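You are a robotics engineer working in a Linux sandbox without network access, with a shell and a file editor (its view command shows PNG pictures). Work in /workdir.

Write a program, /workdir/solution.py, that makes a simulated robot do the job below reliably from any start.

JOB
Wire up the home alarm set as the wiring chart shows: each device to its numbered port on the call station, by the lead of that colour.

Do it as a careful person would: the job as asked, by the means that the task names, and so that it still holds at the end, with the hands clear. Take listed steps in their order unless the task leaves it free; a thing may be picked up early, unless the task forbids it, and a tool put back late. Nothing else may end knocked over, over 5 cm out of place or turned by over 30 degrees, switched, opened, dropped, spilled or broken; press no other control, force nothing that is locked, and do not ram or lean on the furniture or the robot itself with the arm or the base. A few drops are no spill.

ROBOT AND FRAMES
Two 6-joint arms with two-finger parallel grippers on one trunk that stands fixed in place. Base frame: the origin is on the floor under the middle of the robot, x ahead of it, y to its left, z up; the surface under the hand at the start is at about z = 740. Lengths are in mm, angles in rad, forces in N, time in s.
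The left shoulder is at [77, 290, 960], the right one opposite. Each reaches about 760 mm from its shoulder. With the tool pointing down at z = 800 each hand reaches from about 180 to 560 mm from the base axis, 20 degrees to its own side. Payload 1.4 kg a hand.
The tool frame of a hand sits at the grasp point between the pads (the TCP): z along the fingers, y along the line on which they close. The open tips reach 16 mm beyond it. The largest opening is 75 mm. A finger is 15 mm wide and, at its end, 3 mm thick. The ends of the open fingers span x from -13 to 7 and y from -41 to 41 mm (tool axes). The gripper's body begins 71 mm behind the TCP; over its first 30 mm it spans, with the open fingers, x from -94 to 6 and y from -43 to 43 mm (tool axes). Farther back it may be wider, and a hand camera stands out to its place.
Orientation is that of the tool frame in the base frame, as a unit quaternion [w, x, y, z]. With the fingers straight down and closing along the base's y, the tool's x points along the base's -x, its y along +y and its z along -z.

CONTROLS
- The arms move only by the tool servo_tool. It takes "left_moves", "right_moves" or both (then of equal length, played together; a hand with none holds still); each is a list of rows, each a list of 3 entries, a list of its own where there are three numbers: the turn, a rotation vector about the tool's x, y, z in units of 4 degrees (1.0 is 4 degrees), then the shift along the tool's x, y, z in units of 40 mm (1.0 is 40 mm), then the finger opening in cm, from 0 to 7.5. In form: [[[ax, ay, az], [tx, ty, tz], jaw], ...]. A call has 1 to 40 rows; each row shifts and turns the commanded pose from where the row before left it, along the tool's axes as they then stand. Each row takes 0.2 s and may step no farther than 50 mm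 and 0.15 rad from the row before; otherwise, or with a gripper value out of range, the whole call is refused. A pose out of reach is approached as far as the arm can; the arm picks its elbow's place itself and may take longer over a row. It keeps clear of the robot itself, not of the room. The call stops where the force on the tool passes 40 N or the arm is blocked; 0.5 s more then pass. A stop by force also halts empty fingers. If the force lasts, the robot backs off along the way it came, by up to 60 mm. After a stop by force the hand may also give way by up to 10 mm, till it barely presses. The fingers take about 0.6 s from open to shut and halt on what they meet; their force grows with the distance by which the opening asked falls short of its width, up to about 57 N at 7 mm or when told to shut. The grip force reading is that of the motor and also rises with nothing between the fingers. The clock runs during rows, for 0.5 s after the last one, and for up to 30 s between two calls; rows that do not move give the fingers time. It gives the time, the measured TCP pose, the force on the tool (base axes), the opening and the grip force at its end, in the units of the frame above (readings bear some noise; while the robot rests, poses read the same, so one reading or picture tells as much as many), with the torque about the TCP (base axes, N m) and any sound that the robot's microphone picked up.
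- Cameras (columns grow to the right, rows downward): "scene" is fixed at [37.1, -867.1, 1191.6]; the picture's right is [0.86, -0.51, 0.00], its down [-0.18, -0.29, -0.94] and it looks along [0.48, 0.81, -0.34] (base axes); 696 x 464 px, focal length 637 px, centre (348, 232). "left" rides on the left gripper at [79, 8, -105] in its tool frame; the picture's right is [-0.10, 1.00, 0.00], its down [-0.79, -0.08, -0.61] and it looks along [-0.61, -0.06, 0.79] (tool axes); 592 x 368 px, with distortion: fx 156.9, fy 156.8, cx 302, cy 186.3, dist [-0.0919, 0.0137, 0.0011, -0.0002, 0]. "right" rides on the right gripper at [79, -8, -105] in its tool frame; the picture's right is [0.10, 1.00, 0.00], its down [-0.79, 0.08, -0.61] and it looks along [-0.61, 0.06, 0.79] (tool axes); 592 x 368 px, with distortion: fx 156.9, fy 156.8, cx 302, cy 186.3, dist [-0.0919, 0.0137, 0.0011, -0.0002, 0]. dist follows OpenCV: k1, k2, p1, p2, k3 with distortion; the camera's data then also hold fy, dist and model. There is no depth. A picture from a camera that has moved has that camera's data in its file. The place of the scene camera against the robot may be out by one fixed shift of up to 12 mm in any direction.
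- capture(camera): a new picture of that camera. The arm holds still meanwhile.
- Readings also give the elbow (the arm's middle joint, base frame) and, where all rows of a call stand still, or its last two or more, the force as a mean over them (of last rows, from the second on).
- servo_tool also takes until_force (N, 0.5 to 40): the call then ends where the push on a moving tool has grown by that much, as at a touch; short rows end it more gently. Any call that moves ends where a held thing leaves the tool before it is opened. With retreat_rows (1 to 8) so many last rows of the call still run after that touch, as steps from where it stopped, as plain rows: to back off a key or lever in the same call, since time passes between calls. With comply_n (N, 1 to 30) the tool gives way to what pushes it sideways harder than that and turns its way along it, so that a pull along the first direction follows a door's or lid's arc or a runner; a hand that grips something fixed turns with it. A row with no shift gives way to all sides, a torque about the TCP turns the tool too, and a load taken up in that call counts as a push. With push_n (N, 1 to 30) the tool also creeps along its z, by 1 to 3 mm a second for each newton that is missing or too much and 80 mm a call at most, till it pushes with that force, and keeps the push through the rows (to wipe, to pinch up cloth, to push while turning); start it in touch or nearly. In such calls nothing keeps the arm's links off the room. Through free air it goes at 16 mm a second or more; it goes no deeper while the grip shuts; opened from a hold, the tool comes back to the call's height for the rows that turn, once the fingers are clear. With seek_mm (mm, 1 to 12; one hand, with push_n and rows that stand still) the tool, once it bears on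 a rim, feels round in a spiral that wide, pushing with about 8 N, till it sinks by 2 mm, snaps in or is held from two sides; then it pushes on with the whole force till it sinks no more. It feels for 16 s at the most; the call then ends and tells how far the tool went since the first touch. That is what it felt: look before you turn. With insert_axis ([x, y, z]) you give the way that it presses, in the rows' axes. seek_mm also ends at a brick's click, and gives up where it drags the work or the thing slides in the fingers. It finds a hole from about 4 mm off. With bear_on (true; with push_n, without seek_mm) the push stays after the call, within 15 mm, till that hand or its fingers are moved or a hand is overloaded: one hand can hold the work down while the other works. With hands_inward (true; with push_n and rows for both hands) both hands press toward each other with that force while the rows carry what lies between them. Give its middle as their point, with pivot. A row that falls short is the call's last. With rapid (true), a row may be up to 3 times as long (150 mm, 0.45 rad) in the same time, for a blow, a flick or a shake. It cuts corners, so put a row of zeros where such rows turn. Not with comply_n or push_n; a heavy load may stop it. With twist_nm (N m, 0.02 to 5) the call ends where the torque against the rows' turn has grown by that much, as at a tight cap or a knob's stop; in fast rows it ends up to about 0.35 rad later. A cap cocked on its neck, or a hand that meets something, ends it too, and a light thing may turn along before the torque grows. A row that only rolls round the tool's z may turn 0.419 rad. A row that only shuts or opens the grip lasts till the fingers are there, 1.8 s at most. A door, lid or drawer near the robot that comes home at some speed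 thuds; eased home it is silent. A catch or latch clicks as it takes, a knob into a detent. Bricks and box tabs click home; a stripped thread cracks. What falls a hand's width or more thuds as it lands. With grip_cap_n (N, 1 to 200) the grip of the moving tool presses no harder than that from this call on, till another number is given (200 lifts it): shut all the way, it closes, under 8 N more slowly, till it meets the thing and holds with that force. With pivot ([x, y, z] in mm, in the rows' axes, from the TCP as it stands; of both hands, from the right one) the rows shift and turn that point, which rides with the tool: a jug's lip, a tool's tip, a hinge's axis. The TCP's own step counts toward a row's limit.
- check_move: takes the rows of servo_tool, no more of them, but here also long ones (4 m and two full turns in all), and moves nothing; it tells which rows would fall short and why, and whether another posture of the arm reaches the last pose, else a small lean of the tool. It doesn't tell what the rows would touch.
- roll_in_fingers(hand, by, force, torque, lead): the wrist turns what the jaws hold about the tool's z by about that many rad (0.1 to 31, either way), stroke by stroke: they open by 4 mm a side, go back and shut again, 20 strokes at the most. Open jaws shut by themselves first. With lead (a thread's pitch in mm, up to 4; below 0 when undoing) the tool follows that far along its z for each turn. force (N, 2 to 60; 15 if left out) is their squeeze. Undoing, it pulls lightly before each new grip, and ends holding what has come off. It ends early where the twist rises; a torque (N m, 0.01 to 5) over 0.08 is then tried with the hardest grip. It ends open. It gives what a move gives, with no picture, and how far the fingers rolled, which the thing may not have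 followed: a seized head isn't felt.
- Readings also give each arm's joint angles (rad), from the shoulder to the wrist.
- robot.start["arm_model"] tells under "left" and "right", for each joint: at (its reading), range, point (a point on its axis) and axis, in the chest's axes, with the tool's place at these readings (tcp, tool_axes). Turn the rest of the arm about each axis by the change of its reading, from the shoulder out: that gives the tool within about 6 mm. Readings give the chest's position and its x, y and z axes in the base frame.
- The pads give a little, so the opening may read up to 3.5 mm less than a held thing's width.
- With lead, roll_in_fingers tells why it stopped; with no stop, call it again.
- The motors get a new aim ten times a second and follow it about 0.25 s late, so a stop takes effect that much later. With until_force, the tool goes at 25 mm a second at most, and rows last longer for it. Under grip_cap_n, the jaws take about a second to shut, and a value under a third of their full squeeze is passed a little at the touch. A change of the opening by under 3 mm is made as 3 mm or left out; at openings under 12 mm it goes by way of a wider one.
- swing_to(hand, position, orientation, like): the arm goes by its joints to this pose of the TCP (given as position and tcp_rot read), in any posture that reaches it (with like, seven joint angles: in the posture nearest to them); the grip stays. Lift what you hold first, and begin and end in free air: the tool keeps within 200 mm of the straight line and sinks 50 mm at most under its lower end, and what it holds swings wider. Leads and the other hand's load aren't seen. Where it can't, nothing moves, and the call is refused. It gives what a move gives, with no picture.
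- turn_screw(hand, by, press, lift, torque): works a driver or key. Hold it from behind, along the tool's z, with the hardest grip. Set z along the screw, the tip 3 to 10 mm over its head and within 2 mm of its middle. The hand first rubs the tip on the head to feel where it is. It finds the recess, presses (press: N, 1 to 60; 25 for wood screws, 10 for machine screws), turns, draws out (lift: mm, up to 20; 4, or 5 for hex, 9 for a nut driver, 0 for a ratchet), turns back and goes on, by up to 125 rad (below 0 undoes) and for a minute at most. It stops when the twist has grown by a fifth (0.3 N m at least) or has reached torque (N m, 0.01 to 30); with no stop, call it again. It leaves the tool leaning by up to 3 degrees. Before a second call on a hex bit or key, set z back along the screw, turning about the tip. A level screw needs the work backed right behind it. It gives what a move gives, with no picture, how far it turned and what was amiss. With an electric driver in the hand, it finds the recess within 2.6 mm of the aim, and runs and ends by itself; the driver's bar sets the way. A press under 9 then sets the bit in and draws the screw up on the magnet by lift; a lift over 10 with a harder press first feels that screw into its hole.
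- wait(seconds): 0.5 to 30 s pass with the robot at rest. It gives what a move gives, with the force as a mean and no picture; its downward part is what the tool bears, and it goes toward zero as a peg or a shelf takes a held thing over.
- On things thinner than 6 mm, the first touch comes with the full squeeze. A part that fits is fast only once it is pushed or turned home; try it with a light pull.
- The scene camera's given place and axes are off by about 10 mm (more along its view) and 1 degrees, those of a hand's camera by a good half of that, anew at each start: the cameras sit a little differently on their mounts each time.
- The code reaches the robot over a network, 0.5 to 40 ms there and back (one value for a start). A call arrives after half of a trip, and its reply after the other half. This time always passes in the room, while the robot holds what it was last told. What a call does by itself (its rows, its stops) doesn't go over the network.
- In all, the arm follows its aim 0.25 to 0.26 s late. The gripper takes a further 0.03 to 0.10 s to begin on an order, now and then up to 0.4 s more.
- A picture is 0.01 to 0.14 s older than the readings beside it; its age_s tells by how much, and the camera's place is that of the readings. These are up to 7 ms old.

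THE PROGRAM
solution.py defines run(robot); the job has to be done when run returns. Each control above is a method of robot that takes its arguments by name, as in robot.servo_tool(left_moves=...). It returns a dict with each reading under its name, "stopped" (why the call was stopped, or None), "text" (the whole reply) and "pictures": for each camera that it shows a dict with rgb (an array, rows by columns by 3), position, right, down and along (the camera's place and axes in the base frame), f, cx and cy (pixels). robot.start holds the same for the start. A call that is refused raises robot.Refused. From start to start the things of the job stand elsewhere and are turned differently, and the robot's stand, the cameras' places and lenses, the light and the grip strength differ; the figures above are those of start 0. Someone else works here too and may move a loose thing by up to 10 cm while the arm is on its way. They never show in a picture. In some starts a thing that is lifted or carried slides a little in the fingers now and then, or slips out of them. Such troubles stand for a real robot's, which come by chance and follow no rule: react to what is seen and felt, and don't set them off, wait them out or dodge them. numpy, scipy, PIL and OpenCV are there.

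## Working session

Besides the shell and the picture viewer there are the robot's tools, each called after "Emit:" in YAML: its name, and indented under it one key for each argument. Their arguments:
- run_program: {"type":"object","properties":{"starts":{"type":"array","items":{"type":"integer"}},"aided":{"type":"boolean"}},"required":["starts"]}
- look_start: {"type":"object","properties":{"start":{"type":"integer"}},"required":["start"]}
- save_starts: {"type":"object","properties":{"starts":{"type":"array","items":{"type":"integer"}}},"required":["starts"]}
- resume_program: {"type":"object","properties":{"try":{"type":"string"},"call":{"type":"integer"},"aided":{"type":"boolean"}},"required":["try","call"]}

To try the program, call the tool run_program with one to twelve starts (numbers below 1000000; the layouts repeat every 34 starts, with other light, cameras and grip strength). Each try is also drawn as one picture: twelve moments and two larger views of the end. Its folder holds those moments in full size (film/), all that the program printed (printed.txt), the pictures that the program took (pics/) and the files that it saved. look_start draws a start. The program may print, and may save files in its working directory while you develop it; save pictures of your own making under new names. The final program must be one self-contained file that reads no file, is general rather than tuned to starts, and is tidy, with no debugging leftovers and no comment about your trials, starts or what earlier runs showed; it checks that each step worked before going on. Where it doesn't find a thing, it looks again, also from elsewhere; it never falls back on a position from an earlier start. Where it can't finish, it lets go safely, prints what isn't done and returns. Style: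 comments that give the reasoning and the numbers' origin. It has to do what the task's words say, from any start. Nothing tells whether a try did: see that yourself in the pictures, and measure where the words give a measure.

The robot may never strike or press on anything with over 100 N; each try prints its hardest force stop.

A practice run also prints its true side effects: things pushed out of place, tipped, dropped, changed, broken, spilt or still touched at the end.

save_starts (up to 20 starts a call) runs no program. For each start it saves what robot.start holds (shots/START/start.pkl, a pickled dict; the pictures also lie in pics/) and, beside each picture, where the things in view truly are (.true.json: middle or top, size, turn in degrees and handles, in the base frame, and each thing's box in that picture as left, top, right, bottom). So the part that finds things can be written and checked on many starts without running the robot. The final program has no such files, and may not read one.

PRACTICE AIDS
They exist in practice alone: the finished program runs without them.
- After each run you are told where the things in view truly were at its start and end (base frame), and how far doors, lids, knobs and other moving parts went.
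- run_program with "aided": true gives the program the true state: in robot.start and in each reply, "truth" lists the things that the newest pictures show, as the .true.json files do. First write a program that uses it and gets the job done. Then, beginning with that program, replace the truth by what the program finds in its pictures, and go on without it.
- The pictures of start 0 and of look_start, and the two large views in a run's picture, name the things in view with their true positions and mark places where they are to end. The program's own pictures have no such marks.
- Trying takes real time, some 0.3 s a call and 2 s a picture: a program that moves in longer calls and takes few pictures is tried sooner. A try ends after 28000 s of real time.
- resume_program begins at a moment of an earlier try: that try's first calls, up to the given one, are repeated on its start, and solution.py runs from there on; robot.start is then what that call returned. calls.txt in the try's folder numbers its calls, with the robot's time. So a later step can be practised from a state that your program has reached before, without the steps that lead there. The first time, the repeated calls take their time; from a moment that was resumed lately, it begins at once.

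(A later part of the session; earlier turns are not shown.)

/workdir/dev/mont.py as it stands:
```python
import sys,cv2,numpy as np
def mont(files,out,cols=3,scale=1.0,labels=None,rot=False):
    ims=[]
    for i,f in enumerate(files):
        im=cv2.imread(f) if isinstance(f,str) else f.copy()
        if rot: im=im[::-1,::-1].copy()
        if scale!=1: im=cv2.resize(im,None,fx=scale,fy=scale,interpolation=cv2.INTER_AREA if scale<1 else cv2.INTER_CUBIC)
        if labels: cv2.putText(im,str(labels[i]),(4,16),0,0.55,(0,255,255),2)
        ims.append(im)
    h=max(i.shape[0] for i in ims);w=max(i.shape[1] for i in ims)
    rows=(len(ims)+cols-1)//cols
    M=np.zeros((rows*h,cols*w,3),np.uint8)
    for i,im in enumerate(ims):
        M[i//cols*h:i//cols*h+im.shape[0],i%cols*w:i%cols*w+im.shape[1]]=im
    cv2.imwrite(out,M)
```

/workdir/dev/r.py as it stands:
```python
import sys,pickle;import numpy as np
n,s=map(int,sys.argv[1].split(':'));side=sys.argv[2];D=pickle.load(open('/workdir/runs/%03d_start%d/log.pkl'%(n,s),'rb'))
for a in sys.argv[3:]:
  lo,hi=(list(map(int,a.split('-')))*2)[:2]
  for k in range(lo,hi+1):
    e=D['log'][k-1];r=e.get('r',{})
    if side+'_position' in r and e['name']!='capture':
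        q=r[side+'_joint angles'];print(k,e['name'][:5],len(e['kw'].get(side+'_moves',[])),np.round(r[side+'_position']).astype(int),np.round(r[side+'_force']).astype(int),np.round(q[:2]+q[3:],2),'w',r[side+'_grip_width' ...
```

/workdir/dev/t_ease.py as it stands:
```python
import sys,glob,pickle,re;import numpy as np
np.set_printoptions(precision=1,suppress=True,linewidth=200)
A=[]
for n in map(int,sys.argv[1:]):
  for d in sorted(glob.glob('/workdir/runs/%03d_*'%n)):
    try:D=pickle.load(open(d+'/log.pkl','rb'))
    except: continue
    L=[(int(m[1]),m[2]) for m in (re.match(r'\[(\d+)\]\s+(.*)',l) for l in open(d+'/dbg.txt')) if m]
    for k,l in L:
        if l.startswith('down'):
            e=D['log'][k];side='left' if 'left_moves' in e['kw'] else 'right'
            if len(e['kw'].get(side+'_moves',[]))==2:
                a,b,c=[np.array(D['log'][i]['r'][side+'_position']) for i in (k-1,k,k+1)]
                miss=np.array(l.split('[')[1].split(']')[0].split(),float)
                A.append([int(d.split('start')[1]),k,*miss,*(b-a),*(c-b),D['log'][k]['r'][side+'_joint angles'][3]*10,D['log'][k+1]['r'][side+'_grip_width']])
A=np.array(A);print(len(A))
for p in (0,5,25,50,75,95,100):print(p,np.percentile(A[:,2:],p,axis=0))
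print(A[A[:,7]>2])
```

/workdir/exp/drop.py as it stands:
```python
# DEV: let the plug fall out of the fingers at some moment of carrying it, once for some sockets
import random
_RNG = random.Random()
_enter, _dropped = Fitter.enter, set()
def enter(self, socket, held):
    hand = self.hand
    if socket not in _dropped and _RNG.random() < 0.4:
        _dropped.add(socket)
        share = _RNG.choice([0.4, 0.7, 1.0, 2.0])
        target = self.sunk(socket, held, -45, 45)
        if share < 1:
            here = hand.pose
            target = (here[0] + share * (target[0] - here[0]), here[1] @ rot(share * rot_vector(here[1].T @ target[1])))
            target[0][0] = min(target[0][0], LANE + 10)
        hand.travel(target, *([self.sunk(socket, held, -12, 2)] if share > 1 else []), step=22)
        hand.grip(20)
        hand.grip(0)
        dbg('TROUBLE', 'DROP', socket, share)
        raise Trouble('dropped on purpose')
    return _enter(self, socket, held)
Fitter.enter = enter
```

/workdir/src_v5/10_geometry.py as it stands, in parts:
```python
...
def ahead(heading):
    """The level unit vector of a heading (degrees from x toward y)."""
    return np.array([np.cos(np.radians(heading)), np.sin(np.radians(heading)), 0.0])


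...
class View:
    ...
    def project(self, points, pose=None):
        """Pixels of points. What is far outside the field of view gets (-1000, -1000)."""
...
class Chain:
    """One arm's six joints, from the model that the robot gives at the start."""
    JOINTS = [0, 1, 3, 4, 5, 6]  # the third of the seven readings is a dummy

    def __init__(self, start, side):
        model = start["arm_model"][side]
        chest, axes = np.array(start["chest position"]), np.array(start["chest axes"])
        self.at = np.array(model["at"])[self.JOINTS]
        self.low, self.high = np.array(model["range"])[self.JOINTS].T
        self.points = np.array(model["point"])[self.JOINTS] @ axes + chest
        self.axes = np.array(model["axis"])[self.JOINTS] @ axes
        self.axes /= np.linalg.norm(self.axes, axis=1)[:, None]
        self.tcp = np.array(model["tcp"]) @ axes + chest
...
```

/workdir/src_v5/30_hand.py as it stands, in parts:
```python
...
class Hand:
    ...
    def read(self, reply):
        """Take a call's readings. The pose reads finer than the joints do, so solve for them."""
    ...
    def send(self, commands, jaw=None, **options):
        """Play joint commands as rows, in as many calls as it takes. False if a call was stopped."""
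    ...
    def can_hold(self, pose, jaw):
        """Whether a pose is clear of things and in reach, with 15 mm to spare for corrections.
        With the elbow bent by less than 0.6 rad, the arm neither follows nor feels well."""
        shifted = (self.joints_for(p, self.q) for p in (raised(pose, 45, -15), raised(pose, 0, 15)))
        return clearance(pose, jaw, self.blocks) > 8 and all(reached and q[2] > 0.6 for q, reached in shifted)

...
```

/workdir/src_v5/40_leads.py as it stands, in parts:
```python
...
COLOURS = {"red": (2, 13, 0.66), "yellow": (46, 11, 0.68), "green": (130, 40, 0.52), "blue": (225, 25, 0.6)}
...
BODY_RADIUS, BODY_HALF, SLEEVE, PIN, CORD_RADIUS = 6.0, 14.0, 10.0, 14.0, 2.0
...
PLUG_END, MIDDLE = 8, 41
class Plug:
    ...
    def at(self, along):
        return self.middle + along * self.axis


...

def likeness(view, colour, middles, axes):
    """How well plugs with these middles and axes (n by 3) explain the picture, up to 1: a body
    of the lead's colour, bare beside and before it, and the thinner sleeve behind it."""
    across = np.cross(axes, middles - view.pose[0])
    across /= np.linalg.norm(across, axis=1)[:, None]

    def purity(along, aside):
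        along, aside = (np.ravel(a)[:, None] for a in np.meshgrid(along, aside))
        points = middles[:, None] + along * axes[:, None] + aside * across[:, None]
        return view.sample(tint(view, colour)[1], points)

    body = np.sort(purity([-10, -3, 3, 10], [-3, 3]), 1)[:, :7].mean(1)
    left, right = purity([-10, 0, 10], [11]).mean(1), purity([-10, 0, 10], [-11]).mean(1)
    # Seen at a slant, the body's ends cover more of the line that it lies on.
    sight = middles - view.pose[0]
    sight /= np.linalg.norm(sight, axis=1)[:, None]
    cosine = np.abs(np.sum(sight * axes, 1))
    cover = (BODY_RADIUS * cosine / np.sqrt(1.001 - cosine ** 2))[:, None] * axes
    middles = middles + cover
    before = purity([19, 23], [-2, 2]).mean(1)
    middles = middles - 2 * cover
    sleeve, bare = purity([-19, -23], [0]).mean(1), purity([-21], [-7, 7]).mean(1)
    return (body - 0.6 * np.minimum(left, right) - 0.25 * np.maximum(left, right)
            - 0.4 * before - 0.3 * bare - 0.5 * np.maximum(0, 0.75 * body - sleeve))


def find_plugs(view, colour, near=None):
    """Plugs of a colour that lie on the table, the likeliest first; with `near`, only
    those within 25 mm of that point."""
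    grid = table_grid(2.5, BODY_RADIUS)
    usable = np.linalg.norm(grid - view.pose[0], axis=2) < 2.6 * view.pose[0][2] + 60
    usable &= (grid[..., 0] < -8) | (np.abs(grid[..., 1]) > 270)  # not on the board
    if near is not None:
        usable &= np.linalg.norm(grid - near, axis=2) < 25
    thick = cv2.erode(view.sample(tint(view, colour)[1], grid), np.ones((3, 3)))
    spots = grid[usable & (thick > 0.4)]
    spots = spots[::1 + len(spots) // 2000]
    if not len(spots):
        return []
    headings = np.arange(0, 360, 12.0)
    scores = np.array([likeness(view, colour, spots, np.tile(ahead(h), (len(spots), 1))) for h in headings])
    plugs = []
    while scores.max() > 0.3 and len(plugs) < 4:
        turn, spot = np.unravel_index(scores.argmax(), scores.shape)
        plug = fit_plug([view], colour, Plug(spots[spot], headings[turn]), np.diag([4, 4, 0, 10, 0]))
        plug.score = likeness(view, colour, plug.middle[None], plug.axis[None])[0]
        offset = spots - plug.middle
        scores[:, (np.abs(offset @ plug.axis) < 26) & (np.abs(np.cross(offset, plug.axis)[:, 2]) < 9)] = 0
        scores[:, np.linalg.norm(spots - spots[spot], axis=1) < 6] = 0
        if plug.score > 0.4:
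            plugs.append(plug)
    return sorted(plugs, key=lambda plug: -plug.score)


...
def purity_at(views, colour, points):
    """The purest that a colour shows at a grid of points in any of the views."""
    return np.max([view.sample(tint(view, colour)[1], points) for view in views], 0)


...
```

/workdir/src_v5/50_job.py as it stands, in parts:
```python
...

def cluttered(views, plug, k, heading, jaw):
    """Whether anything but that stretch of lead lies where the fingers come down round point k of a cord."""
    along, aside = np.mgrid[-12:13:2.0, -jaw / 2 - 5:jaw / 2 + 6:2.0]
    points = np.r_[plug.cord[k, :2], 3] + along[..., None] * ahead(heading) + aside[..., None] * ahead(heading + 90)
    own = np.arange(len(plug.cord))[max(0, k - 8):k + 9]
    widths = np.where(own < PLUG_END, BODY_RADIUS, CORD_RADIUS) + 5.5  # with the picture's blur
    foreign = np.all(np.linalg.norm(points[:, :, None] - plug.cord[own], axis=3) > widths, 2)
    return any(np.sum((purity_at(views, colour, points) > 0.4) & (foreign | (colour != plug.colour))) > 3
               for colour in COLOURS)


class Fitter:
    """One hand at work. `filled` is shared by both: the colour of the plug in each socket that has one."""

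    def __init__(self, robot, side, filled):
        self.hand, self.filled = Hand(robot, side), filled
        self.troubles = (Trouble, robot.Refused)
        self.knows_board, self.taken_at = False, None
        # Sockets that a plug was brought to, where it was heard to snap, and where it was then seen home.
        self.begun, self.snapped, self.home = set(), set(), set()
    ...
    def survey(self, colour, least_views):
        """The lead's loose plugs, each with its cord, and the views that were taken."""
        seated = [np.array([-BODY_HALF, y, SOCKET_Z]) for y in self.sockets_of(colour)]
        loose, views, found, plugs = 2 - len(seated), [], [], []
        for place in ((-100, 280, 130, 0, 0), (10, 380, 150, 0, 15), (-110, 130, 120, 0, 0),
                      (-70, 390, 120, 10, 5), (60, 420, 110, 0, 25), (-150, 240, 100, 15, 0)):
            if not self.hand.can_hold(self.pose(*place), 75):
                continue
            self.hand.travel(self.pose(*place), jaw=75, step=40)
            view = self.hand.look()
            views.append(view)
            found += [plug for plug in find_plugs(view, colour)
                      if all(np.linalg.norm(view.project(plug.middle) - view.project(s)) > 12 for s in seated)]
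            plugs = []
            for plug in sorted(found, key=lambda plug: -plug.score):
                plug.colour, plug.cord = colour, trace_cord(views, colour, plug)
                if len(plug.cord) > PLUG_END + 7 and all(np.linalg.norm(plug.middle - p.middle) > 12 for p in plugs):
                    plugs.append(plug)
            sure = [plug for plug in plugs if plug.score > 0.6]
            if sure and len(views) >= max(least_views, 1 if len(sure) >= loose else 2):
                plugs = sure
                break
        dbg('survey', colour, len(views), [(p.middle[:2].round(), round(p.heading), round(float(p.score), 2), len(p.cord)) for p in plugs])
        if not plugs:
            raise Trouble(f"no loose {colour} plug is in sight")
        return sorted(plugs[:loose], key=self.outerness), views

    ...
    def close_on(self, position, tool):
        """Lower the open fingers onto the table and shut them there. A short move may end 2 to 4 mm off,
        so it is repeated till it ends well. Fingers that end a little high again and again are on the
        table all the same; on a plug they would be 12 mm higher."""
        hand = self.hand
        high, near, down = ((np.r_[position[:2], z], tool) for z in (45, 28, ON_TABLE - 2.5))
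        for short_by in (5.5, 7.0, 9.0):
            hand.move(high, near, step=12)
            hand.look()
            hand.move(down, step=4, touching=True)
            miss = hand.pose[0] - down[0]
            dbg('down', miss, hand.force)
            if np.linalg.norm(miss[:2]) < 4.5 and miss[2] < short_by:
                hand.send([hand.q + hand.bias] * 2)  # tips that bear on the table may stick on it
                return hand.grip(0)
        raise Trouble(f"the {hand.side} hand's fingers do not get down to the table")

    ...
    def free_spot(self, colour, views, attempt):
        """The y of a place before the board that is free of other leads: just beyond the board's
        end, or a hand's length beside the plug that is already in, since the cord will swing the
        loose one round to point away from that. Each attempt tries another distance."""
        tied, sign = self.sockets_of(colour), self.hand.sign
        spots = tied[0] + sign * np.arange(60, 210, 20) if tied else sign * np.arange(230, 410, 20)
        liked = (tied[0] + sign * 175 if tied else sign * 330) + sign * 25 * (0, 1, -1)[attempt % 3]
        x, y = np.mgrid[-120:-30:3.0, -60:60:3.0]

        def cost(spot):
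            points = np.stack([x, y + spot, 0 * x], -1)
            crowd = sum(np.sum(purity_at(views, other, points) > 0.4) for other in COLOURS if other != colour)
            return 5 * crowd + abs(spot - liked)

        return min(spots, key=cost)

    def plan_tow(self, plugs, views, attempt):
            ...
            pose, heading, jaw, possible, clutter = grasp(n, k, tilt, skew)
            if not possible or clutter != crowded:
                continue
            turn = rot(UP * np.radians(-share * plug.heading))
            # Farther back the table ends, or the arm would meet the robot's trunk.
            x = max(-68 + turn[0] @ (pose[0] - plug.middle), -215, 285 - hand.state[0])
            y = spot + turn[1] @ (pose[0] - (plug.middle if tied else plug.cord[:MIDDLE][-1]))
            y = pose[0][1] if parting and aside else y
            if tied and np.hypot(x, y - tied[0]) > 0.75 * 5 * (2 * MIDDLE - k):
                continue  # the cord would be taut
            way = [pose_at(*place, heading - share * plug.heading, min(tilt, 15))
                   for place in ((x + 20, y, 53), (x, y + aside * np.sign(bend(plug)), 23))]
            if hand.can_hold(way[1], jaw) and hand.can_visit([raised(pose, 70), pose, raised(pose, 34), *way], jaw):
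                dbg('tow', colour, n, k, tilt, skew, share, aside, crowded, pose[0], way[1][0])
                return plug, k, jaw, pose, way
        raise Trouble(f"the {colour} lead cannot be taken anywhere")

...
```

```bash
cd /workdir; python - <<'EOF'
p='src/50_job.py';s=open(p).read()
old=s[s.index('def cluttered'):s.index('class Fitter')]
new='''def cluttered(views, plug, k, heading, jaw):
    """Whether anything but that stretch of lead lies where the fingers come down round point k of a cord.
    A cord that hangs in the air seems to lie elsewhere in each view, so one clear view is enough."""
    along, aside = np.mgrid[-12:13:2.0, -jaw / 2 - 5:jaw / 2 + 6:2.0]
    points = np.r_[plug.cord[k, :2], 3] + along[..., None] * ahead(heading) + aside[..., None] * ahead(heading + 90)
    own = np.arange(len(plug.cord))[max(0, k - 8):k + 9]
    widths = np.where(own < PLUG_END, BODY_RADIUS, CORD_RADIUS) + 5.5  # with the picture's blur
    foreign = np.all(np.linalg.norm(points[:, :, None] - plug.cord[own], axis=3) > widths, 2)
    for view in views:
        shown = {colour: purity_at([view], colour, points) > 0.4 for colour in COLOURS}
        if shown[plug.colour].sum() > 12 and all(np.sum(there & (foreign | (colour != plug.colour))) <= 3
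                                                 for colour, there in shown.items()):
            return False
    return True


'''
s=s.replace(old,new)
s=s.replace("""            found += [plug for plug in find_plugs(view, colour)
                      if all(np.linalg.norm(view.project(plug.middle) - view.project(s)) > 12 for s in seated)]
""","""            found += [plug for plug in find_plugs(view, colour) if self.hand.sign * plug.middle[1] > -120
                      and all(np.linalg.norm(view.project(plug.middle) - view.project(s)) > 12 for s in seated)]
""")
s=s.replace("""            if tied and np.hypot(x, y - tied[0]) > 0.75 * 5 * (2 * MIDDLE - k):
                continue  # the cord would be taut
""","""            if tied:  # a quarter of the cord between the socket and the fingers is to stay slack
                shorter = min(1, 0.75 * 5 * (2 * MIDDLE - k) / np.hypot(x, y - tied[0]))
                x, y = shorter * x, tied[0] + shorter * (y - tied[0])
""")
s=s.replace("""        spots = tied[0] + sign * np.arange(60, 210, 20) if tied else sign * np.arange(230, 410, 20)
        liked = (tied[0] + sign * 175 if tied else sign * 330) + sign * 25 * (0, 1, -1)[attempt % 3]
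""","""        spots = tied[0] + sign * np.arange(60, 230, 20) if tied else sign * np.arange(230, 410, 20)
        liked = (tied[0] + sign * 185 if tied else sign * 330) + sign * 30 * (0, 1, -1)[attempt % 3]
""")
open(p,'w').write(s)
p='src/40_leads.py';s=open(p).read()
s=s.replace("""    usable &= (grid[..., 0] < -8) | (np.abs(grid[..., 1]) > 270)  # not on the board
""","""    usable &= off_board(grid)
""")
s=s.replace("""        if plug.score > 0.4:
""","""        if plug.score > 0.4 and off_board(plug.at(-BODY_HALF)):
""")
s=s.replace("""def likeness(""","""def off_board(points):
    return (points[..., 0] < -8) | (np.abs(points[..., 1]) > 270)


def likeness(""",1)
open(p,'w').write(s)
EOF
sed -i 's/_RNG.random() < 0.4/_RNG.random() < 0.35/' exp/drop.py; python build.py dev exp/drop.py
for x in 30:64:172:2:1 30:64:202:3:1 30:64:475:3:7 30:64:486:3:7 31:988:67:1:1 31:877:256:1:6; do python dev/t_tow3.py $x 2>&1 | cut -c1-150; done
```

```text
1276 lines
30:64:172:2:1
    survey red 2 [(array([-52.,  71.]), 22, 1.0, 47)]
    handy [False]
    tow red 0 7 25 0 1 0 0 [-71.  64.  18.] [-88. 330.  23.]
    tow red 0 9 25 0 1 0 0 [-80.  59.  18.] [-98. 369.  23.]
    0.4 s
30:64:202:3:1
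    survey red 3 [(array([-65., 323.]), 1, 0.99, 47)]
    handy [True]
    tow red 0 7 10 0 1 0 0 [-85. 322.  18.] [-87. 330.  23.]
    tow red 0 9 10 0 1 0 0 [-95. 323.  18.] [-97. 370.  23.]
    0.3 s
30:64:475:3:7
    survey blue 3 [(array([-69., -58.]), 57, 0.94, 47)]
    handy [False]
    tow blue 0 25 25 -25 1 0 0 [-112. -159.   18.] [-142. -385.   23.]
    tow blue 0 25 25 -25 1 0 0 [-112. -159.   18.] [-127. -397.   23.]
    1.1 s
30:64:486:3:7
    survey blue 3 [(array([-70., -56.]), 59, 0.86, 47)]
    handy [False]
    tow blue 0 33 -10 0 1 0 0 [-100. -186.   18.] [-121. -363.   23.]
    tow blue 0 33 -10 0 1 0 0 [-100. -186.   18.] [-109. -373.   23.]
    1.5 s
31:988:67:1:1
    survey red 1 [(array([-15., 365.]), 38, 0.78, 47)]
    handy [False]
    tow red 0 7 10 0 1 0 0 [-30. 353.  18.] [-87. 330.  23.]
    tow red 0 9 10 0 1 0 0 [-38. 346.  18.] [-97. 370.  23.]
    0.2 s
31:877:256:1:6
    survey blue 1 [(array([ 182., -369.]), 20, 0.91, 47), (array([ 199., -417.]), 21, 0.88, 47)]
    handy [np.False_, True]
    tow blue 1 27 10 0 1 50 0 [  89. -462.   18.] [-182. -407.   23.]
    tow blue 1 27 10 0 1 50 0 [  89. -462.   18.] [-182. -427.   23.]
    0.9 s
```

```bash
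cd /workdir; grep -E "^\[(23[0-9]|24[0-9]|25[0-9]|26[0-9])\]" runs/031_start877/dbg.txt | cut -c1-160 | head -12; grep -E "^\[(23[0-9]|24[0-9]|25[0-9])\]" runs/031_start766/dbg.txt | cut -c1-160 | head -12; python dev/m.py 4 c 31:877 242 244 250 258 31:766 233 235 241 249; python dev/r.py 31:877 right 243-251
```

```text
[230] caught [8.1 0.1 1.2] [ 0.  -0.4  0.7]
[231]   ! servo_tool None | heard: snap
[231] pushed 26 26 [12.7  1.4  2.1] [-2.  -4.  -1.9] True
[236] gap port 4 [-1.2 -0.  -0. ] 1.0 5
[240] survey blue 2 [(array([ 182., -368.]), 20, 0.93, 47), (array([ 200., -417.]), 20, 0.91, 47)]
[240] tow blue 1 27 10 0 1 50 0 [  89.4 -461.7   18. ] [-182.  -404.9   23. ]
[242] cord 1.02 [ 0.7 -2.2  0. ]
[245] down [0.7 1.7 2.7] [ 7.5 -1.3  6.7]
[247] cord width 0.0
[256] survey blue 2 [(array([ 182., -369.]), 20, 0.91, 47), (array([ 199., -417.]), 21, 0.88, 47), (array([ 195., -367.]), 14, 0.7, 47)]
[256] tow blue 1 27 10 0 1 50 0 [  88.9 -462.3   18. ] [-181.7 -427.3   23. ]
[258] cord 1.02 [ 0.8 -2.6  0. ]
[231] survey blue 2 [(array([ 225., -421.]), 19, 0.86, 47)]
[231] tow blue 0 25 25 -25 1 50 0 [ 121.1 -456.    18. ] [-170.6 -254.4   23. ]
[233] cord 1.01 [ 0.  -4.2  0. ]
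[236] down [1.1 2.4 5.4] [-5.3  3.1  5.5]
[238] cord width 0.0
[247] survey blue 2 [(array([ 224., -420.]), 20, 0.82, 47)]
[247] tow blue 0 27 25 -25 1 50 0 [ 110.7 -460.1   18. ] [-171.2 -274.7   23. ]
[249] cord 1.01 [-0.2 -3.1  0. ]
[252] down [-1.4  1.2  5.1] [-3.   2.1  5.2]
[254] cord width 1.2
243 servo 4 [ 563 -415  768] [-3  2  1] [-0.21  1.17  0.84  0.95  1.5  -0.49] w 21.6  
245 servo 5 [ 564 -416  758] [ 8 -1  7] [-0.21  1.19  0.85  0.92  1.49 -0.49] w 21.6  
246 servo 2 [ 569 -415  764] [-2  1  0] [-0.21  1.18  0.83  0.92  1.49 -0.49] w 21.6  
247 servo 4 [ 569 -415  764] [-2  1  0] [-0.21  1.18  0.83  0.92  1.49 -0.49] w 0.0  
248 servo 3 [ 569 -414  796] [ 0  0 -2] [-0.2   1.13  0.8   1.    1.49 -0.49] w 0.0  
249 servo 31 [ 293 -358  762] [1 1 2] [-0.23  0.27  2.51  0.16  1.55 -0.16] w 0.0  
251 servo 4 [ 293 -358  761] [0 1 3] [-0.23  0.28  2.51  0.15  1.54 -0.17] w 21.1  
```

View /workdir/view/m.png

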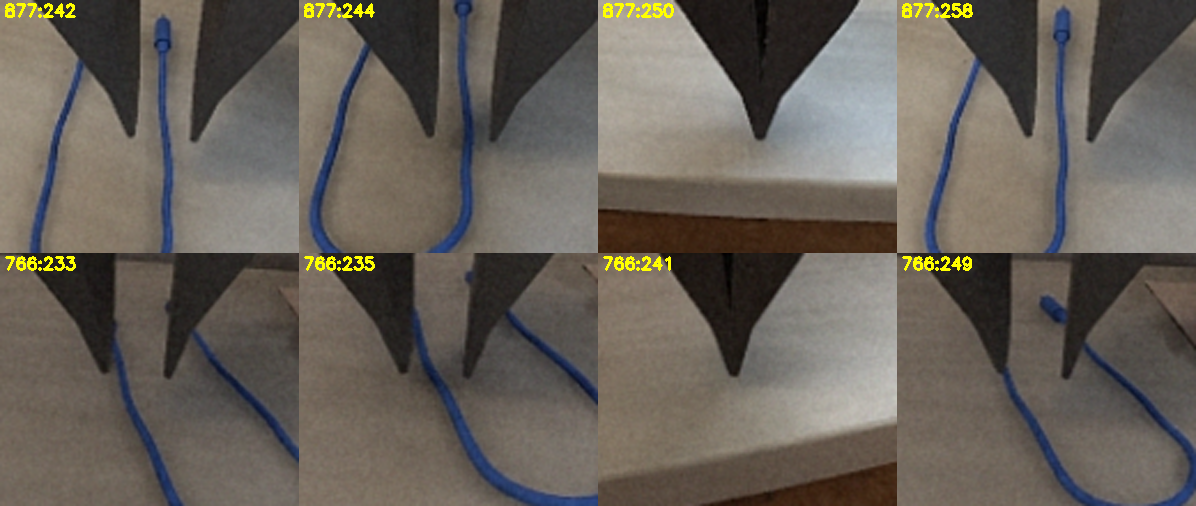

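```bash
cd /workdir; for f in runs/02[2-6]_*/dbg.txt; do grep -B2 -A1 "passed its limit" $f | grep -v "^--" | cut -c1-90 | tr '\n' '|' | sed "s#^\(.\)#$(dirname $f | cut -d/ -f2) \1#" | cut -c1-420; [ -n "$(grep 'passed its limit' $f)" ] && echo; done | grep -v '^$' | head -12; python dev/t_ease.py 29 30 31 | tail -14
```

```text
023_start19 [127] survey green 2 [(array([-66., 317.]), 13, 0.93, 47), (array([-84., 339.]), -4, 0.89,|[129] hover 12 [(array([0.7, 0.5]), 1, 0.78)]|[132]   ! servo_tool stopped in row 5 (left hand): the force on the tool passed its limit |[132] down [ 0.2 -0.2  2.1] [-2.   0.9  4.7]|
023_start26 [268] survey yellow 1 [(array([-108., -372.]), -20, 1.0, 34), (array([ -89., -323.]), -20,|[270] hover 9 [(array([0.8, 0.7]), 0, 1.0)]|[273]   ! servo_tool stopped in row 5 (right hand): the force on the tool passed its limit|[273] down [-1.4  0.   3. ] [-2.4  1.3  5.1]|
024_start8 [2] start   0.6   0.1   0.1 [([452.0, 200.0, 774.0], -91.0, 90)]|[12] pitch 0 fz 0 12:457/-91/89 16:458/-91/89 19:459/-90/89 22:459/-90/88 24:459/-90/88|[15]   ! servo_tool stopped in row 7 (left hand): the force on the tool passed its limit a|[15]    pulled 20 -38.6   5.3 -33.4  10.4|
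025_start19 [189] handy 0 21.0|[191] hover 6 [(array([-1.5,  0.2]), -3, 0.87)]|[194]   ! servo_tool stopped in row 5 (left hand): the force on the tool passed its limit |[194] down [0.5 0.6 2.3] [-1.4  0.1  3.4]|
026_start0 [214] hover 4 [(array([0.4, 1. ]), 0, 1.0)]|[217] down [-2.2 -1.4  3.2] [-4.7  1.4 12. ]|[218]   ! servo_tool stopped in row 1 (right hand): the force on the tool passed its limit|[218] TROUBLE the fingers missed the blue plug|
026_start14 [88] hover 11 [(array([0.9, 0.3]), -1, 0.87)]|[91] down [ 0.1 -1.3  2.1] [-8.  -1.3 11.6]|[92]   ! servo_tool stopped in row 1 (left hand): the force on the tool passed its limit a|[92] TROUBLE the fingers missed the green plug|[234] handy 0 30.0|[236] hover 6 [(array([0.7, 0.6]), 1, 0.99)]|[239]   ! servo_tool stopped in row 5 (right hand): the force on the tool passed its limit|[239] down [1.2 1.  5.4] 
026_start6 [260] hover 0 [(array([ 1.2, -1.5]), -1, 0.94)]|[263] down [-0.9 -0.8  3.2] [-5.   3.6 10.9]|[264]   ! servo_tool stopped in row 1 (right hand): the force on the tool passed its limit|[264] TROUBLE the fingers missed the blue plug|
304
0 [-3.8 -3.1 -0.1 -0.9 -2.  -0.4 -3.4 -2.2 -0.4  8.3  0. ]
5 [-1.8 -1.7  1.7 -0.3 -1.5  0.  -0.8 -0.8 -0.1 10.6  1.4]
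25 [-0.9 -0.8  2.5  0.  -0.5  0.3 -0.1 -0.2  0.  20.9  3.9]
50 [-0.1 -0.2  2.9  0.2  0.   0.5  0.1  0.1  0.1 24.6 10.3]
75 [ 0.7  0.6  3.3  0.4  0.5  0.8  0.3  0.4  0.2 25.6 10.5]
95 [ 1.9  1.8  4.6  0.8  1.3  1.4  0.7  1.1  0.4 26.8 10.6]
100 [ 3.7  3.7  7.4  5.   2.7  6.6  2.8  2.3  1.1 27.9 10.7]
[[ 18.  264.    0.4   2.4   5.3   1.5   2.7   2.1   0.3  -0.2   0.2  10.7   1.3]
 [ 52.  106.    0.6   1.8  -0.1   1.    0.2   2.4   0.1   0.1   0.1   9.4   1.8]
 [ 52.  268.    1.4   0.7   6.2   0.9   2.3   2.2   0.1  -0.3   0.3   9.6   1.3]
 [766.  236.    1.1   2.4   5.4   4.3   0.2   6.6  -0.1  -0.5   0.3   9.6   0. ]
 [766.  252.   -1.4   1.2   5.1   0.3   0.8   2.1   0.2  -0.5   0.3  10.8   1.2]
 [877.  245.    0.7   1.7   2.7   5.    0.9   6.6   0.    0.    0.    8.3   0. ]]
```

```bash
cd /workdir; python - <<'EOF'
p='src/50_job.py';s=open(p).read()
s=s.replace("""                hand.send([hand.q + hand.bias] * 2)  # tips that bear on the table may stick on it
""","""                # Tips that bear on the table may stick on it, so ease off; but a stretched arm would spring up.
                if hand.q[Chain.ELBOW] > 1.2:
                    hand.send([hand.q + hand.bias] * 2)
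""")
open(p,'w').write(s)
p='src/30_hand.py';s=open(p).read()
s=s.replace("reached and q[2] > 0.6 for q, reached in shifted","ok and q[Chain.ELBOW] > 0.6 for q, ok in shifted")
open(p,'w').write(s)
p='src/10_geometry.py';s=open(p).read()
s=s.replace("""# the third of the seven readings is a dummy
""","""# the third of the seven readings is a dummy
    ELBOW = 2  # of these six; it reads 0 when the arm is straight
""")
open(p,'w').write(s)
EOF
python build.py dev exp/drop.py
```

```text
1279 lines
```

Emit:
run_program:
  starts: [64,70,76,78,86,87,89,91]
  aided: true

```text
start 64: the program ran to its end; ended at 619 s after 440 calls; force stops 0; side effects: none; picture: runs/032_start64/film.png
truly, at the start (base frame, mm): green lead middle [526.0, 327.0, 743.0]; green plug middle [632.0, 351.0, 746.0], turned -91.0 degrees; green plug middle [631.0, 299.0, 746.0], turned -91.0 degrees; red lead middle [384.0, 319.0, 743.0]; red plug middle [483.0, 366.0, 746.0], turned -78.0 degrees; red plug middle [493.0, 315.0, 746.0], turned -78.0 degrees; yellow lead middle [292.0, -402.0, 742.0]; yellow plug middle [374.0, -331.0, 746.0], turned -63.0 degrees; yellow plug middle [397.0, -378.0, 746.0], turned -63.0 degrees; blue lead middle [455.0, -492.0, 743.0]; blue plug middle [541.0, -430.0, 746.0], turned -62.0 degrees; blue plug middle [565.0, -476.0, 746.0], turned -62.0 degrees
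truly, at the end (base frame, mm): green lead middle [385.0, 130.0, 766.0]; green plug middle [463.0, 22.0, 774.0], turned -90.0 degrees; green plug middle [463.0, 238.0, 774.0], turned -90.0 degrees; red lead middle [367.0, 112.0, 759.0]; red plug middle [463.0, 66.0, 774.0], turned -90.0 degrees; red plug middle [463.0, 150.0, 774.0], turned -90.0 degrees; yellow lead middle [366.0, -101.0, 759.0]; yellow plug middle [463.0, -138.0, 774.0], turned -90.0 degrees; yellow plug middle [463.0, -66.0, 774.0], turned -90.0 degrees; blue lead middle [386.0, -122.0, 766.0]; blue plug middle [463.0, -225.0, 774.0], turned -90.0 degrees; blue plug middle [463.0, -22.0, 774.0], turned -90.0 degrees; medicine cup middle [370.0, -540.0, 760.0], turned -90.0 degrees; mist baffle middle [475.0, -530.0, 754.0], turned -90.0 degrees; air filter middle [395.0, -640.0, 754.0], turned -90.0 degrees; chestnut bar middle [495.0, 680.0, 748.0], turned -2.0 degrees
dropped on purpose; trying again
All eight plugs are home.

start 70: the program ran to its end; ended at 814 s after 569 calls; force stops 0; side effects: none; picture: runs/032_start70/film.png
truly, at the start (base frame, mm): green lead middle [514.0, 317.0, 743.0]; green plug middle [618.0, 349.0, 746.0], turned -86.0 degrees; green plug middle [621.0, 297.0, 746.0], turned -86.0 degrees; red lead middle [372.0, 275.0, 743.0]; red plug middle [472.0, 318.0, 746.0], turned -80.0 degrees; red plug middle [481.0, 267.0, 746.0], turned -80.0 degrees; yellow lead middle [392.0, -420.0, 743.0]; yellow plug middle [485.0, -364.0, 746.0], turned -73.0 degrees; yellow plug middle [500.0, -414.0, 746.0], turned -73.0 degrees; blue lead middle [546.0, -480.0, 743.0]; blue plug middle [654.0, -493.0, 746.0], turned -111.0 degrees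; blue plug middle [635.0, -541.0, 746.0], turned -111.0 degrees; medicine cup middle [370.0, -590.0, 760.0], turned -90.0 degrees; mist baffle middle [475.0, -580.0, 754.0], turned -90.0 degrees; air filter middle [395.0, -690.0, 754.0], turned -90.0 degrees
truly, at the end (base frame, mm): green lead middle [386.0, 80.0, 766.0]; green plug middle [463.0, -28.0, 774.0], turned -90.0 degrees; green plug middle [463.0, 188.0, 774.0], turned -90.0 degrees; red lead middle [368.0, 56.0, 758.0]; red plug middle [463.0, 16.0, 774.0], turned -90.0 degrees; red plug middle [463.0, 100.0, 774.0], turned -90.0 degrees; yellow lead middle [369.0, -141.0, 757.0]; yellow plug middle [463.0, -188.0, 774.0], turned -90.0 degrees; yellow plug middle [463.0, -116.0, 774.0], turned -89.0 degrees; blue lead middle [392.0, -169.0, 771.0]; blue plug middle [462.0, -275.0, 774.0], turned -91.0 degrees; blue plug middle [463.0, -72.0, 774.0], turned 91.0 degrees; medicine cup middle [370.0, -590.0, 760.0], turned -90.0 degrees; mist baffle middle [475.0, -580.0, 754.0], turned -90.0 degrees; air filter middle [395.0, -690.0, 754.0], turned -90.0 degrees; chestnut bar middle [495.0, 630.0, 748.0], turned -2.0 degrees
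dropped on purpose; trying again
the blue cord is no longer where it was seen; trying again
All eight plugs are home.

start 76: the program ran to its end; ended at 576 s after 407 calls; force stops 0; side effects: none; picture: runs/032_start76/film.png
truly, at the start (base frame, mm): green lead middle [599.0, 405.0, 747.0]; green plug middle [666.0, 488.0, 746.0], turned -52.0 degrees; green plug middle [698.0, 447.0, 746.0], turned -52.0 degrees; red lead middle [457.0, 420.0, 743.0]; red plug middle [566.0, 422.0, 746.0], turned -103.0 degrees; red plug middle [555.0, 371.0, 746.0], turned -103.0 degrees; yellow lead middle [518.0, -281.0, 743.0]; yellow plug middle [624.0, -259.0, 746.0], turned -92.0 degrees; yellow plug middle [623.0, -311.0, 746.0], turned -92.0 degrees; blue lead middle [526.0, -392.0, 743.0]; blue plug middle [631.0, -363.0, 746.0], turned -89.0 degrees; blue plug middle [632.0, -415.0, 746.0], turned -89.0 degrees; medicine cup middle [370.0, -490.0, 760.0], turned -90.0 degrees; air filter middle [395.0, -590.0, 754.0], turned -90.0 degrees; mist baffle middle [475.0, -480.0, 754.0], turned -90.0 degrees; chestnut bar middle [495.0, 730.0, 748.0], turned -2.0 degrees
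truly, at the end (base frame, mm): green lead middle [384.0, 180.0, 767.0]; green plug middle [463.0, 72.0, 774.0], turned -90.0 degrees; green plug middle [463.0, 288.0, 774.0], turned -90.0 degrees; red lead middle [367.0, 159.0, 759.0]; red plug middle [463.0, 116.0, 774.0], turned -90.0 degrees; red plug middle [463.0, 200.0, 774.0], turned -90.0 degrees; yellow lead middle [366.0, -52.0, 758.0]; yellow plug middle [463.0, -88.0, 774.0], turned -90.0 degrees; yellow plug middle [463.0, -16.0, 774.0], turned -90.0 degrees; blue lead middle [385.0, -73.0, 766.0]; blue plug middle [463.0, -175.0, 774.0], turned -90.0 degrees; blue plug middle [463.0, 28.0, 774.0], turned -90.0 degrees; medicine cup middle [370.0, -490.0, 760.0], turned -90.0 degrees; mist baffle middle [475.0, -480.0, 754.0], turned -90.0 degrees; air filter middle [395.0, -590.0, 754.0], turned -90.0 degrees
dropped on purpose; trying again
All eight plugs are home.

start 78: the program ran to its end; ended at 1189 s after 805 calls; force stops 0; side effects: none; picture: runs/032_start78/film.png
truly, at the start (base frame, mm): green lead middle [493.0, 485.0, 743.0]; green plug middle [598.0, 455.0, 746.0], turned -120.0 degrees; green plug middle [572.0, 410.0, 746.0], turned -120.0 degrees; red lead middle [369.0, 388.0, 743.0]; red plug middle [477.0, 403.0, 746.0], turned -96.0 degrees; red plug middle [472.0, 351.0, 746.0], turned -96.0 degrees; yellow lead middle [468.0, -312.0, 743.0]; yellow plug middle [558.0, -251.0, 746.0], turned -69.0 degrees; yellow plug middle [577.0, -300.0, 746.0], turned -69.0 degrees; blue lead middle [602.0, -297.0, 743.0]; blue plug middle [674.0, -217.0, 746.0], turned -90.0 degrees; blue plug middle [674.0, -269.0, 746.0], turned -90.0 degrees; medicine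 cup middle [370.0, -490.0, 760.0], turned -90.0 degrees; air filter middle [395.0, -590.0, 754.0], turned -90.0 degrees; mist baffle middle [475.0, -480.0, 754.0], turned -90.0 degrees
truly, at the end (base frame, mm): green lead middle [367.0, 202.0, 764.0]; green plug middle [419.0, 82.0, 747.0], turned -170.0 degrees; green plug middle [463.0, 288.0, 774.0], turned -90.0 degrees; red lead middle [382.0, 128.0, 756.0]; red plug middle [463.0, 200.0, 774.0], turned -89.0 degrees; red plug middle [463.0, 116.0, 774.0], turned -91.0 degrees; yellow lead middle [368.0, -45.0, 759.0]; yellow plug middle [463.0, -88.0, 774.0], turned -90.0 degrees; yellow plug middle [463.0, -16.0, 774.0], turned -89.0 degrees; blue lead middle [396.0, -77.0, 766.0]; blue plug middle [463.0, 28.0, 774.0], turned -90.0 degrees; blue plug middle [463.0, -175.0, 774.0], turned -91.0 degrees; medicine cup middle [370.0, -490.0, 760.0], turned -90.0 degrees; mist baffle middle [475.0, -480.0, 754.0], turned -90.0 degrees; air filter middle [395.0, -590.0, 754.0], turned -90.0 degrees
truly, parts that move: red mailer right inner wall turns from 90 (shut) to 0 (open) degrees: 0 at the start, 0 to 0 on the way, 0 at the end
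dropped on purpose; trying again
the green cord is no longer where it was seen; trying again
the blue cord is no longer where it was seen; trying again
Not done: green plug in port 2

start 86: the program ran to its end; ended at 713 s after 463 calls; force stops 0; side effects: none; picture: runs/032_start86/film.png
truly, at the start (base frame, mm): green lead middle [615.0, 342.0, 743.0]; green plug middle [722.0, 360.0, 746.0], turned -94.0 degrees; green plug middle [718.0, 308.0, 746.0], turned -94.0 degrees; red lead middle [366.0, 323.0, 743.0]; red plug middle [475.0, 320.0, 746.0], turned -105.0 degrees; red plug middle [462.0, 270.0, 746.0], turned -105.0 degrees; yellow lead middle [429.0, -374.0, 743.0]; yellow plug middle [538.0, -374.0, 746.0], turned -104.0 degrees; yellow plug middle [525.0, -425.0, 746.0], turned -104.0 degrees; blue lead middle [612.0, -530.0, 743.0]; blue plug middle [702.0, -469.0, 746.0], turned -70.0 degrees; blue plug middle [720.0, -518.0, 746.0], turned -70.0 degrees; medicine cup middle [370.0, -590.0, 760.0], turned -90.0 degrees; mist baffle middle [475.0, -580.0, 754.0], turned -90.0 degrees; air filter middle [395.0, -690.0, 754.0], turned -90.0 degrees
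truly, at the end (base frame, mm): green lead middle [390.0, 79.0, 764.0]; green plug middle [463.0, -28.0, 774.0], turned -90.0 degrees; green plug middle [462.0, 188.0, 774.0], turned -90.0 degrees; red lead middle [367.0, 62.0, 758.0]; red plug middle [463.0, 16.0, 774.0], turned -91.0 degrees; red plug middle [463.0, 100.0, 774.0], turned -90.0 degrees; yellow lead middle [366.0, -151.0, 759.0]; yellow plug middle [463.0, -188.0, 774.0], turned -90.0 degrees; yellow plug middle [463.0, -116.0, 774.0], turned -90.0 degrees; blue lead middle [383.0, -173.0, 766.0]; blue plug middle [463.0, -275.0, 774.0], turned -90.0 degrees; blue plug middle [463.0, -72.0, 774.0], turned -90.0 degrees; medicine cup middle [370.0, -590.0, 760.0], turned -90.0 degrees; mist baffle middle [475.0, -580.0, 754.0], turned -90.0 degrees; air filter middle [395.0, -690.0, 754.0], turned -90.0 degrees; chestnut bar middle [495.0, 630.0, 748.0], turned -2.0 degrees
dropped on purpose; trying again
All eight plugs are home.

start 87: the program ran to its end; ended at 820 s after 541 calls; force stops 0; side effects: none; picture: runs/032_start87/film.png
truly, at the start (base frame, mm): green lead middle [581.0, 283.0, 743.0]; green plug middle [656.0, 309.0, 746.0], turned -51.0 degrees; green plug middle [689.0, 269.0, 746.0], turned -51.0 degrees; red lead middle [320.0, 243.0, 743.0]; red plug middle [426.0, 272.0, 746.0], turned -89.0 degrees; red plug middle [427.0, 220.0, 746.0], turned -89.0 degrees; yellow lead middle [271.0, -250.0, 741.0]; yellow plug middle [377.0, -273.0, 746.0], turned -115.0 degrees; yellow plug middle [355.0, -320.0, 746.0], turned -115.0 degrees; blue lead middle [611.0, -366.0, 743.0]; blue plug middle [713.0, -405.0, 746.0], turned -125.0 degrees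; blue plug middle [684.0, -447.0, 746.0], turned -125.0 degrees; medicine cup middle [370.0, -540.0, 760.0], turned -90.0 degrees; air filter middle [395.0, -640.0, 754.0], turned -90.0 degrees; mist baffle middle [475.0, -530.0, 754.0], turned -90.0 degrees; chestnut bar middle [495.0, 680.0, 748.0], turned -2.0 degrees
truly, at the end (base frame, mm): green lead middle [398.0, 133.0, 766.0]; green plug middle [463.0, 238.0, 774.0], turned -89.0 degrees; green plug middle [463.0, 22.0, 774.0], turned -91.0 degrees; red lead middle [368.0, 111.0, 759.0]; red plug middle [463.0, 66.0, 774.0], turned -91.0 degrees; red plug middle [463.0, 150.0, 774.0], turned -90.0 degrees; yellow lead middle [366.0, -100.0, 759.0]; yellow plug middle [463.0, -138.0, 774.0], turned -90.0 degrees; yellow plug middle [463.0, -66.0, 774.0], turned -90.0 degrees; blue lead middle [386.0, -129.0, 768.0]; blue plug middle [462.0, -225.0, 774.0], turned -90.0 degrees; blue plug middle [463.0, -22.0, 774.0], turned -90.0 degrees; medicine cup middle [370.0, -540.0, 760.0], turned -90.0 degrees; mist baffle middle [475.0, -530.0, 754.0], turned -90.0 degrees; air filter middle [395.0, -640.0, 754.0], turned -90.0 degrees; chestnut bar middle [495.0, 680.0, 748.0], turned -2.0 degrees
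dropped on purpose; trying again
the green cord is no longer where it was seen; trying again
the right hand did not get to its place; trying again
All eight plugs are home.

start 89: the program ran to its end; ended at 784 s after 552 calls; force stops 0; side effects: none; picture: runs/032_start89/film.png
truly, at the start (base frame, mm): green lead middle [609.0, 305.0, 743.0]; green plug middle [714.0, 321.0, 746.0], turned -91.0 degrees; green plug middle [713.0, 269.0, 746.0], turned -91.0 degrees; red lead middle [406.0, 391.0, 743.0]; red plug middle [511.0, 363.0, 746.0], turned -119.0 degrees; red plug middle [486.0, 317.0, 746.0], turned -119.0 degrees; yellow lead middle [297.0, -344.0, 742.0]; yellow plug middle [395.0, -296.0, 746.0], turned -78.0 degrees; yellow plug middle [406.0, -347.0, 746.0], turned -78.0 degrees; blue lead middle [452.0, -419.0, 743.0]; blue plug middle [552.0, -376.0, 746.0], turned -81.0 degrees; blue plug middle [561.0, -427.0, 746.0], turned -81.0 degrees; chestnut bar middle [495.0, 680.0, 748.0], turned -2.0 degrees
truly, at the end (base frame, mm): green lead middle [382.0, 140.0, 773.0]; green plug middle [463.0, 22.0, 774.0], turned -90.0 degrees; green plug middle [463.0, 238.0, 774.0], turned -90.0 degrees; red lead middle [367.0, 111.0, 759.0]; red plug middle [463.0, 66.0, 774.0], turned -90.0 degrees; red plug middle [463.0, 150.0, 774.0], turned -90.0 degrees; yellow lead middle [370.0, -90.0, 758.0]; yellow plug middle [463.0, -138.0, 774.0], turned -90.0 degrees; yellow plug middle [463.0, -66.0, 774.0], turned -90.0 degrees; blue lead middle [383.0, -124.0, 766.0]; blue plug middle [463.0, -225.0, 774.0], turned -90.0 degrees; blue plug middle [463.0, -22.0, 774.0], turned -90.0 degrees; medicine cup middle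 [370.0, -540.0, 760.0], turned -90.0 degrees; mist baffle middle [475.0, -530.0, 754.0], turned -90.0 degrees; air filter middle [395.0, -640.0, 754.0], turned -90.0 degrees; chestnut bar middle [495.0, 680.0, 748.0], turned -2.0 degrees
truly, parts that move: red mailer right inner wall turns from 90 (shut) to 0 (open) degrees: 0 at the start, 0 to 0 on the way, 0 at the end
dropped on purpose; trying again
the green cord is no longer where it was seen; trying again
All eight plugs are home.

start 91: the program ran to its end; ended at 685 s after 467 calls; force stops 0; side effects: none; picture: runs/032_start91/film.png
truly, at the start (base frame, mm): green lead middle [590.0, 435.0, 743.0]; green plug middle [697.0, 451.0, 746.0], turned -94.0 degrees; green plug middle [693.0, 399.0, 746.0], turned -94.0 degrees; red lead middle [447.0, 396.0, 743.0]; red plug middle [556.0, 402.0, 746.0], turned -101.0 degrees; red plug middle [546.0, 351.0, 746.0], turned -101.0 degrees; yellow lead middle [344.0, -179.0, 742.0]; yellow plug middle [451.0, -159.0, 746.0], turned -93.0 degrees; yellow plug middle [449.0, -211.0, 746.0], turned -93.0 degrees; blue lead middle [617.0, -362.0, 743.0]; blue plug middle [715.0, -316.0, 746.0], turned -52.0 degrees; medicine cup middle [420.0, -490.0, 760.0], turned -90.0 degrees; air filter middle [445.0, -590.0, 754.0], turned -90.0 degrees; mist baffle middle [525.0, -480.0, 754.0], turned -90.0 degrees
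truly, at the end (base frame, mm): green lead middle [437.0, 180.0, 766.0]; green plug middle [513.0, 72.0, 774.0], turned -90.0 degrees; green plug middle [513.0, 288.0, 774.0], turned -90.0 degrees; red lead middle [418.0, 154.0, 758.0]; red plug middle [513.0, 116.0, 774.0], turned -90.0 degrees; red plug middle [513.0, 200.0, 774.0], turned -90.0 degrees; yellow lead middle [418.0, -57.0, 756.0]; yellow plug middle [513.0, -88.0, 774.0], turned -90.0 degrees; yellow plug middle [513.0, -16.0, 774.0], turned -89.0 degrees; blue lead middle [433.0, -67.0, 775.0]; blue plug middle [513.0, -175.0, 774.0], turned -90.0 degrees; blue plug middle [513.0, 28.0, 774.0], turned -89.0 degrees; medicine cup middle [420.0, -490.0, 760.0], turned -90.0 degrees; mist baffle middle [525.0, -480.0, 754.0], turned -90.0 degrees; air filter middle [445.0, -590.0, 754.0], turned -90.0 degrees
dropped on purpose; trying again
All eight plugs are home.
```

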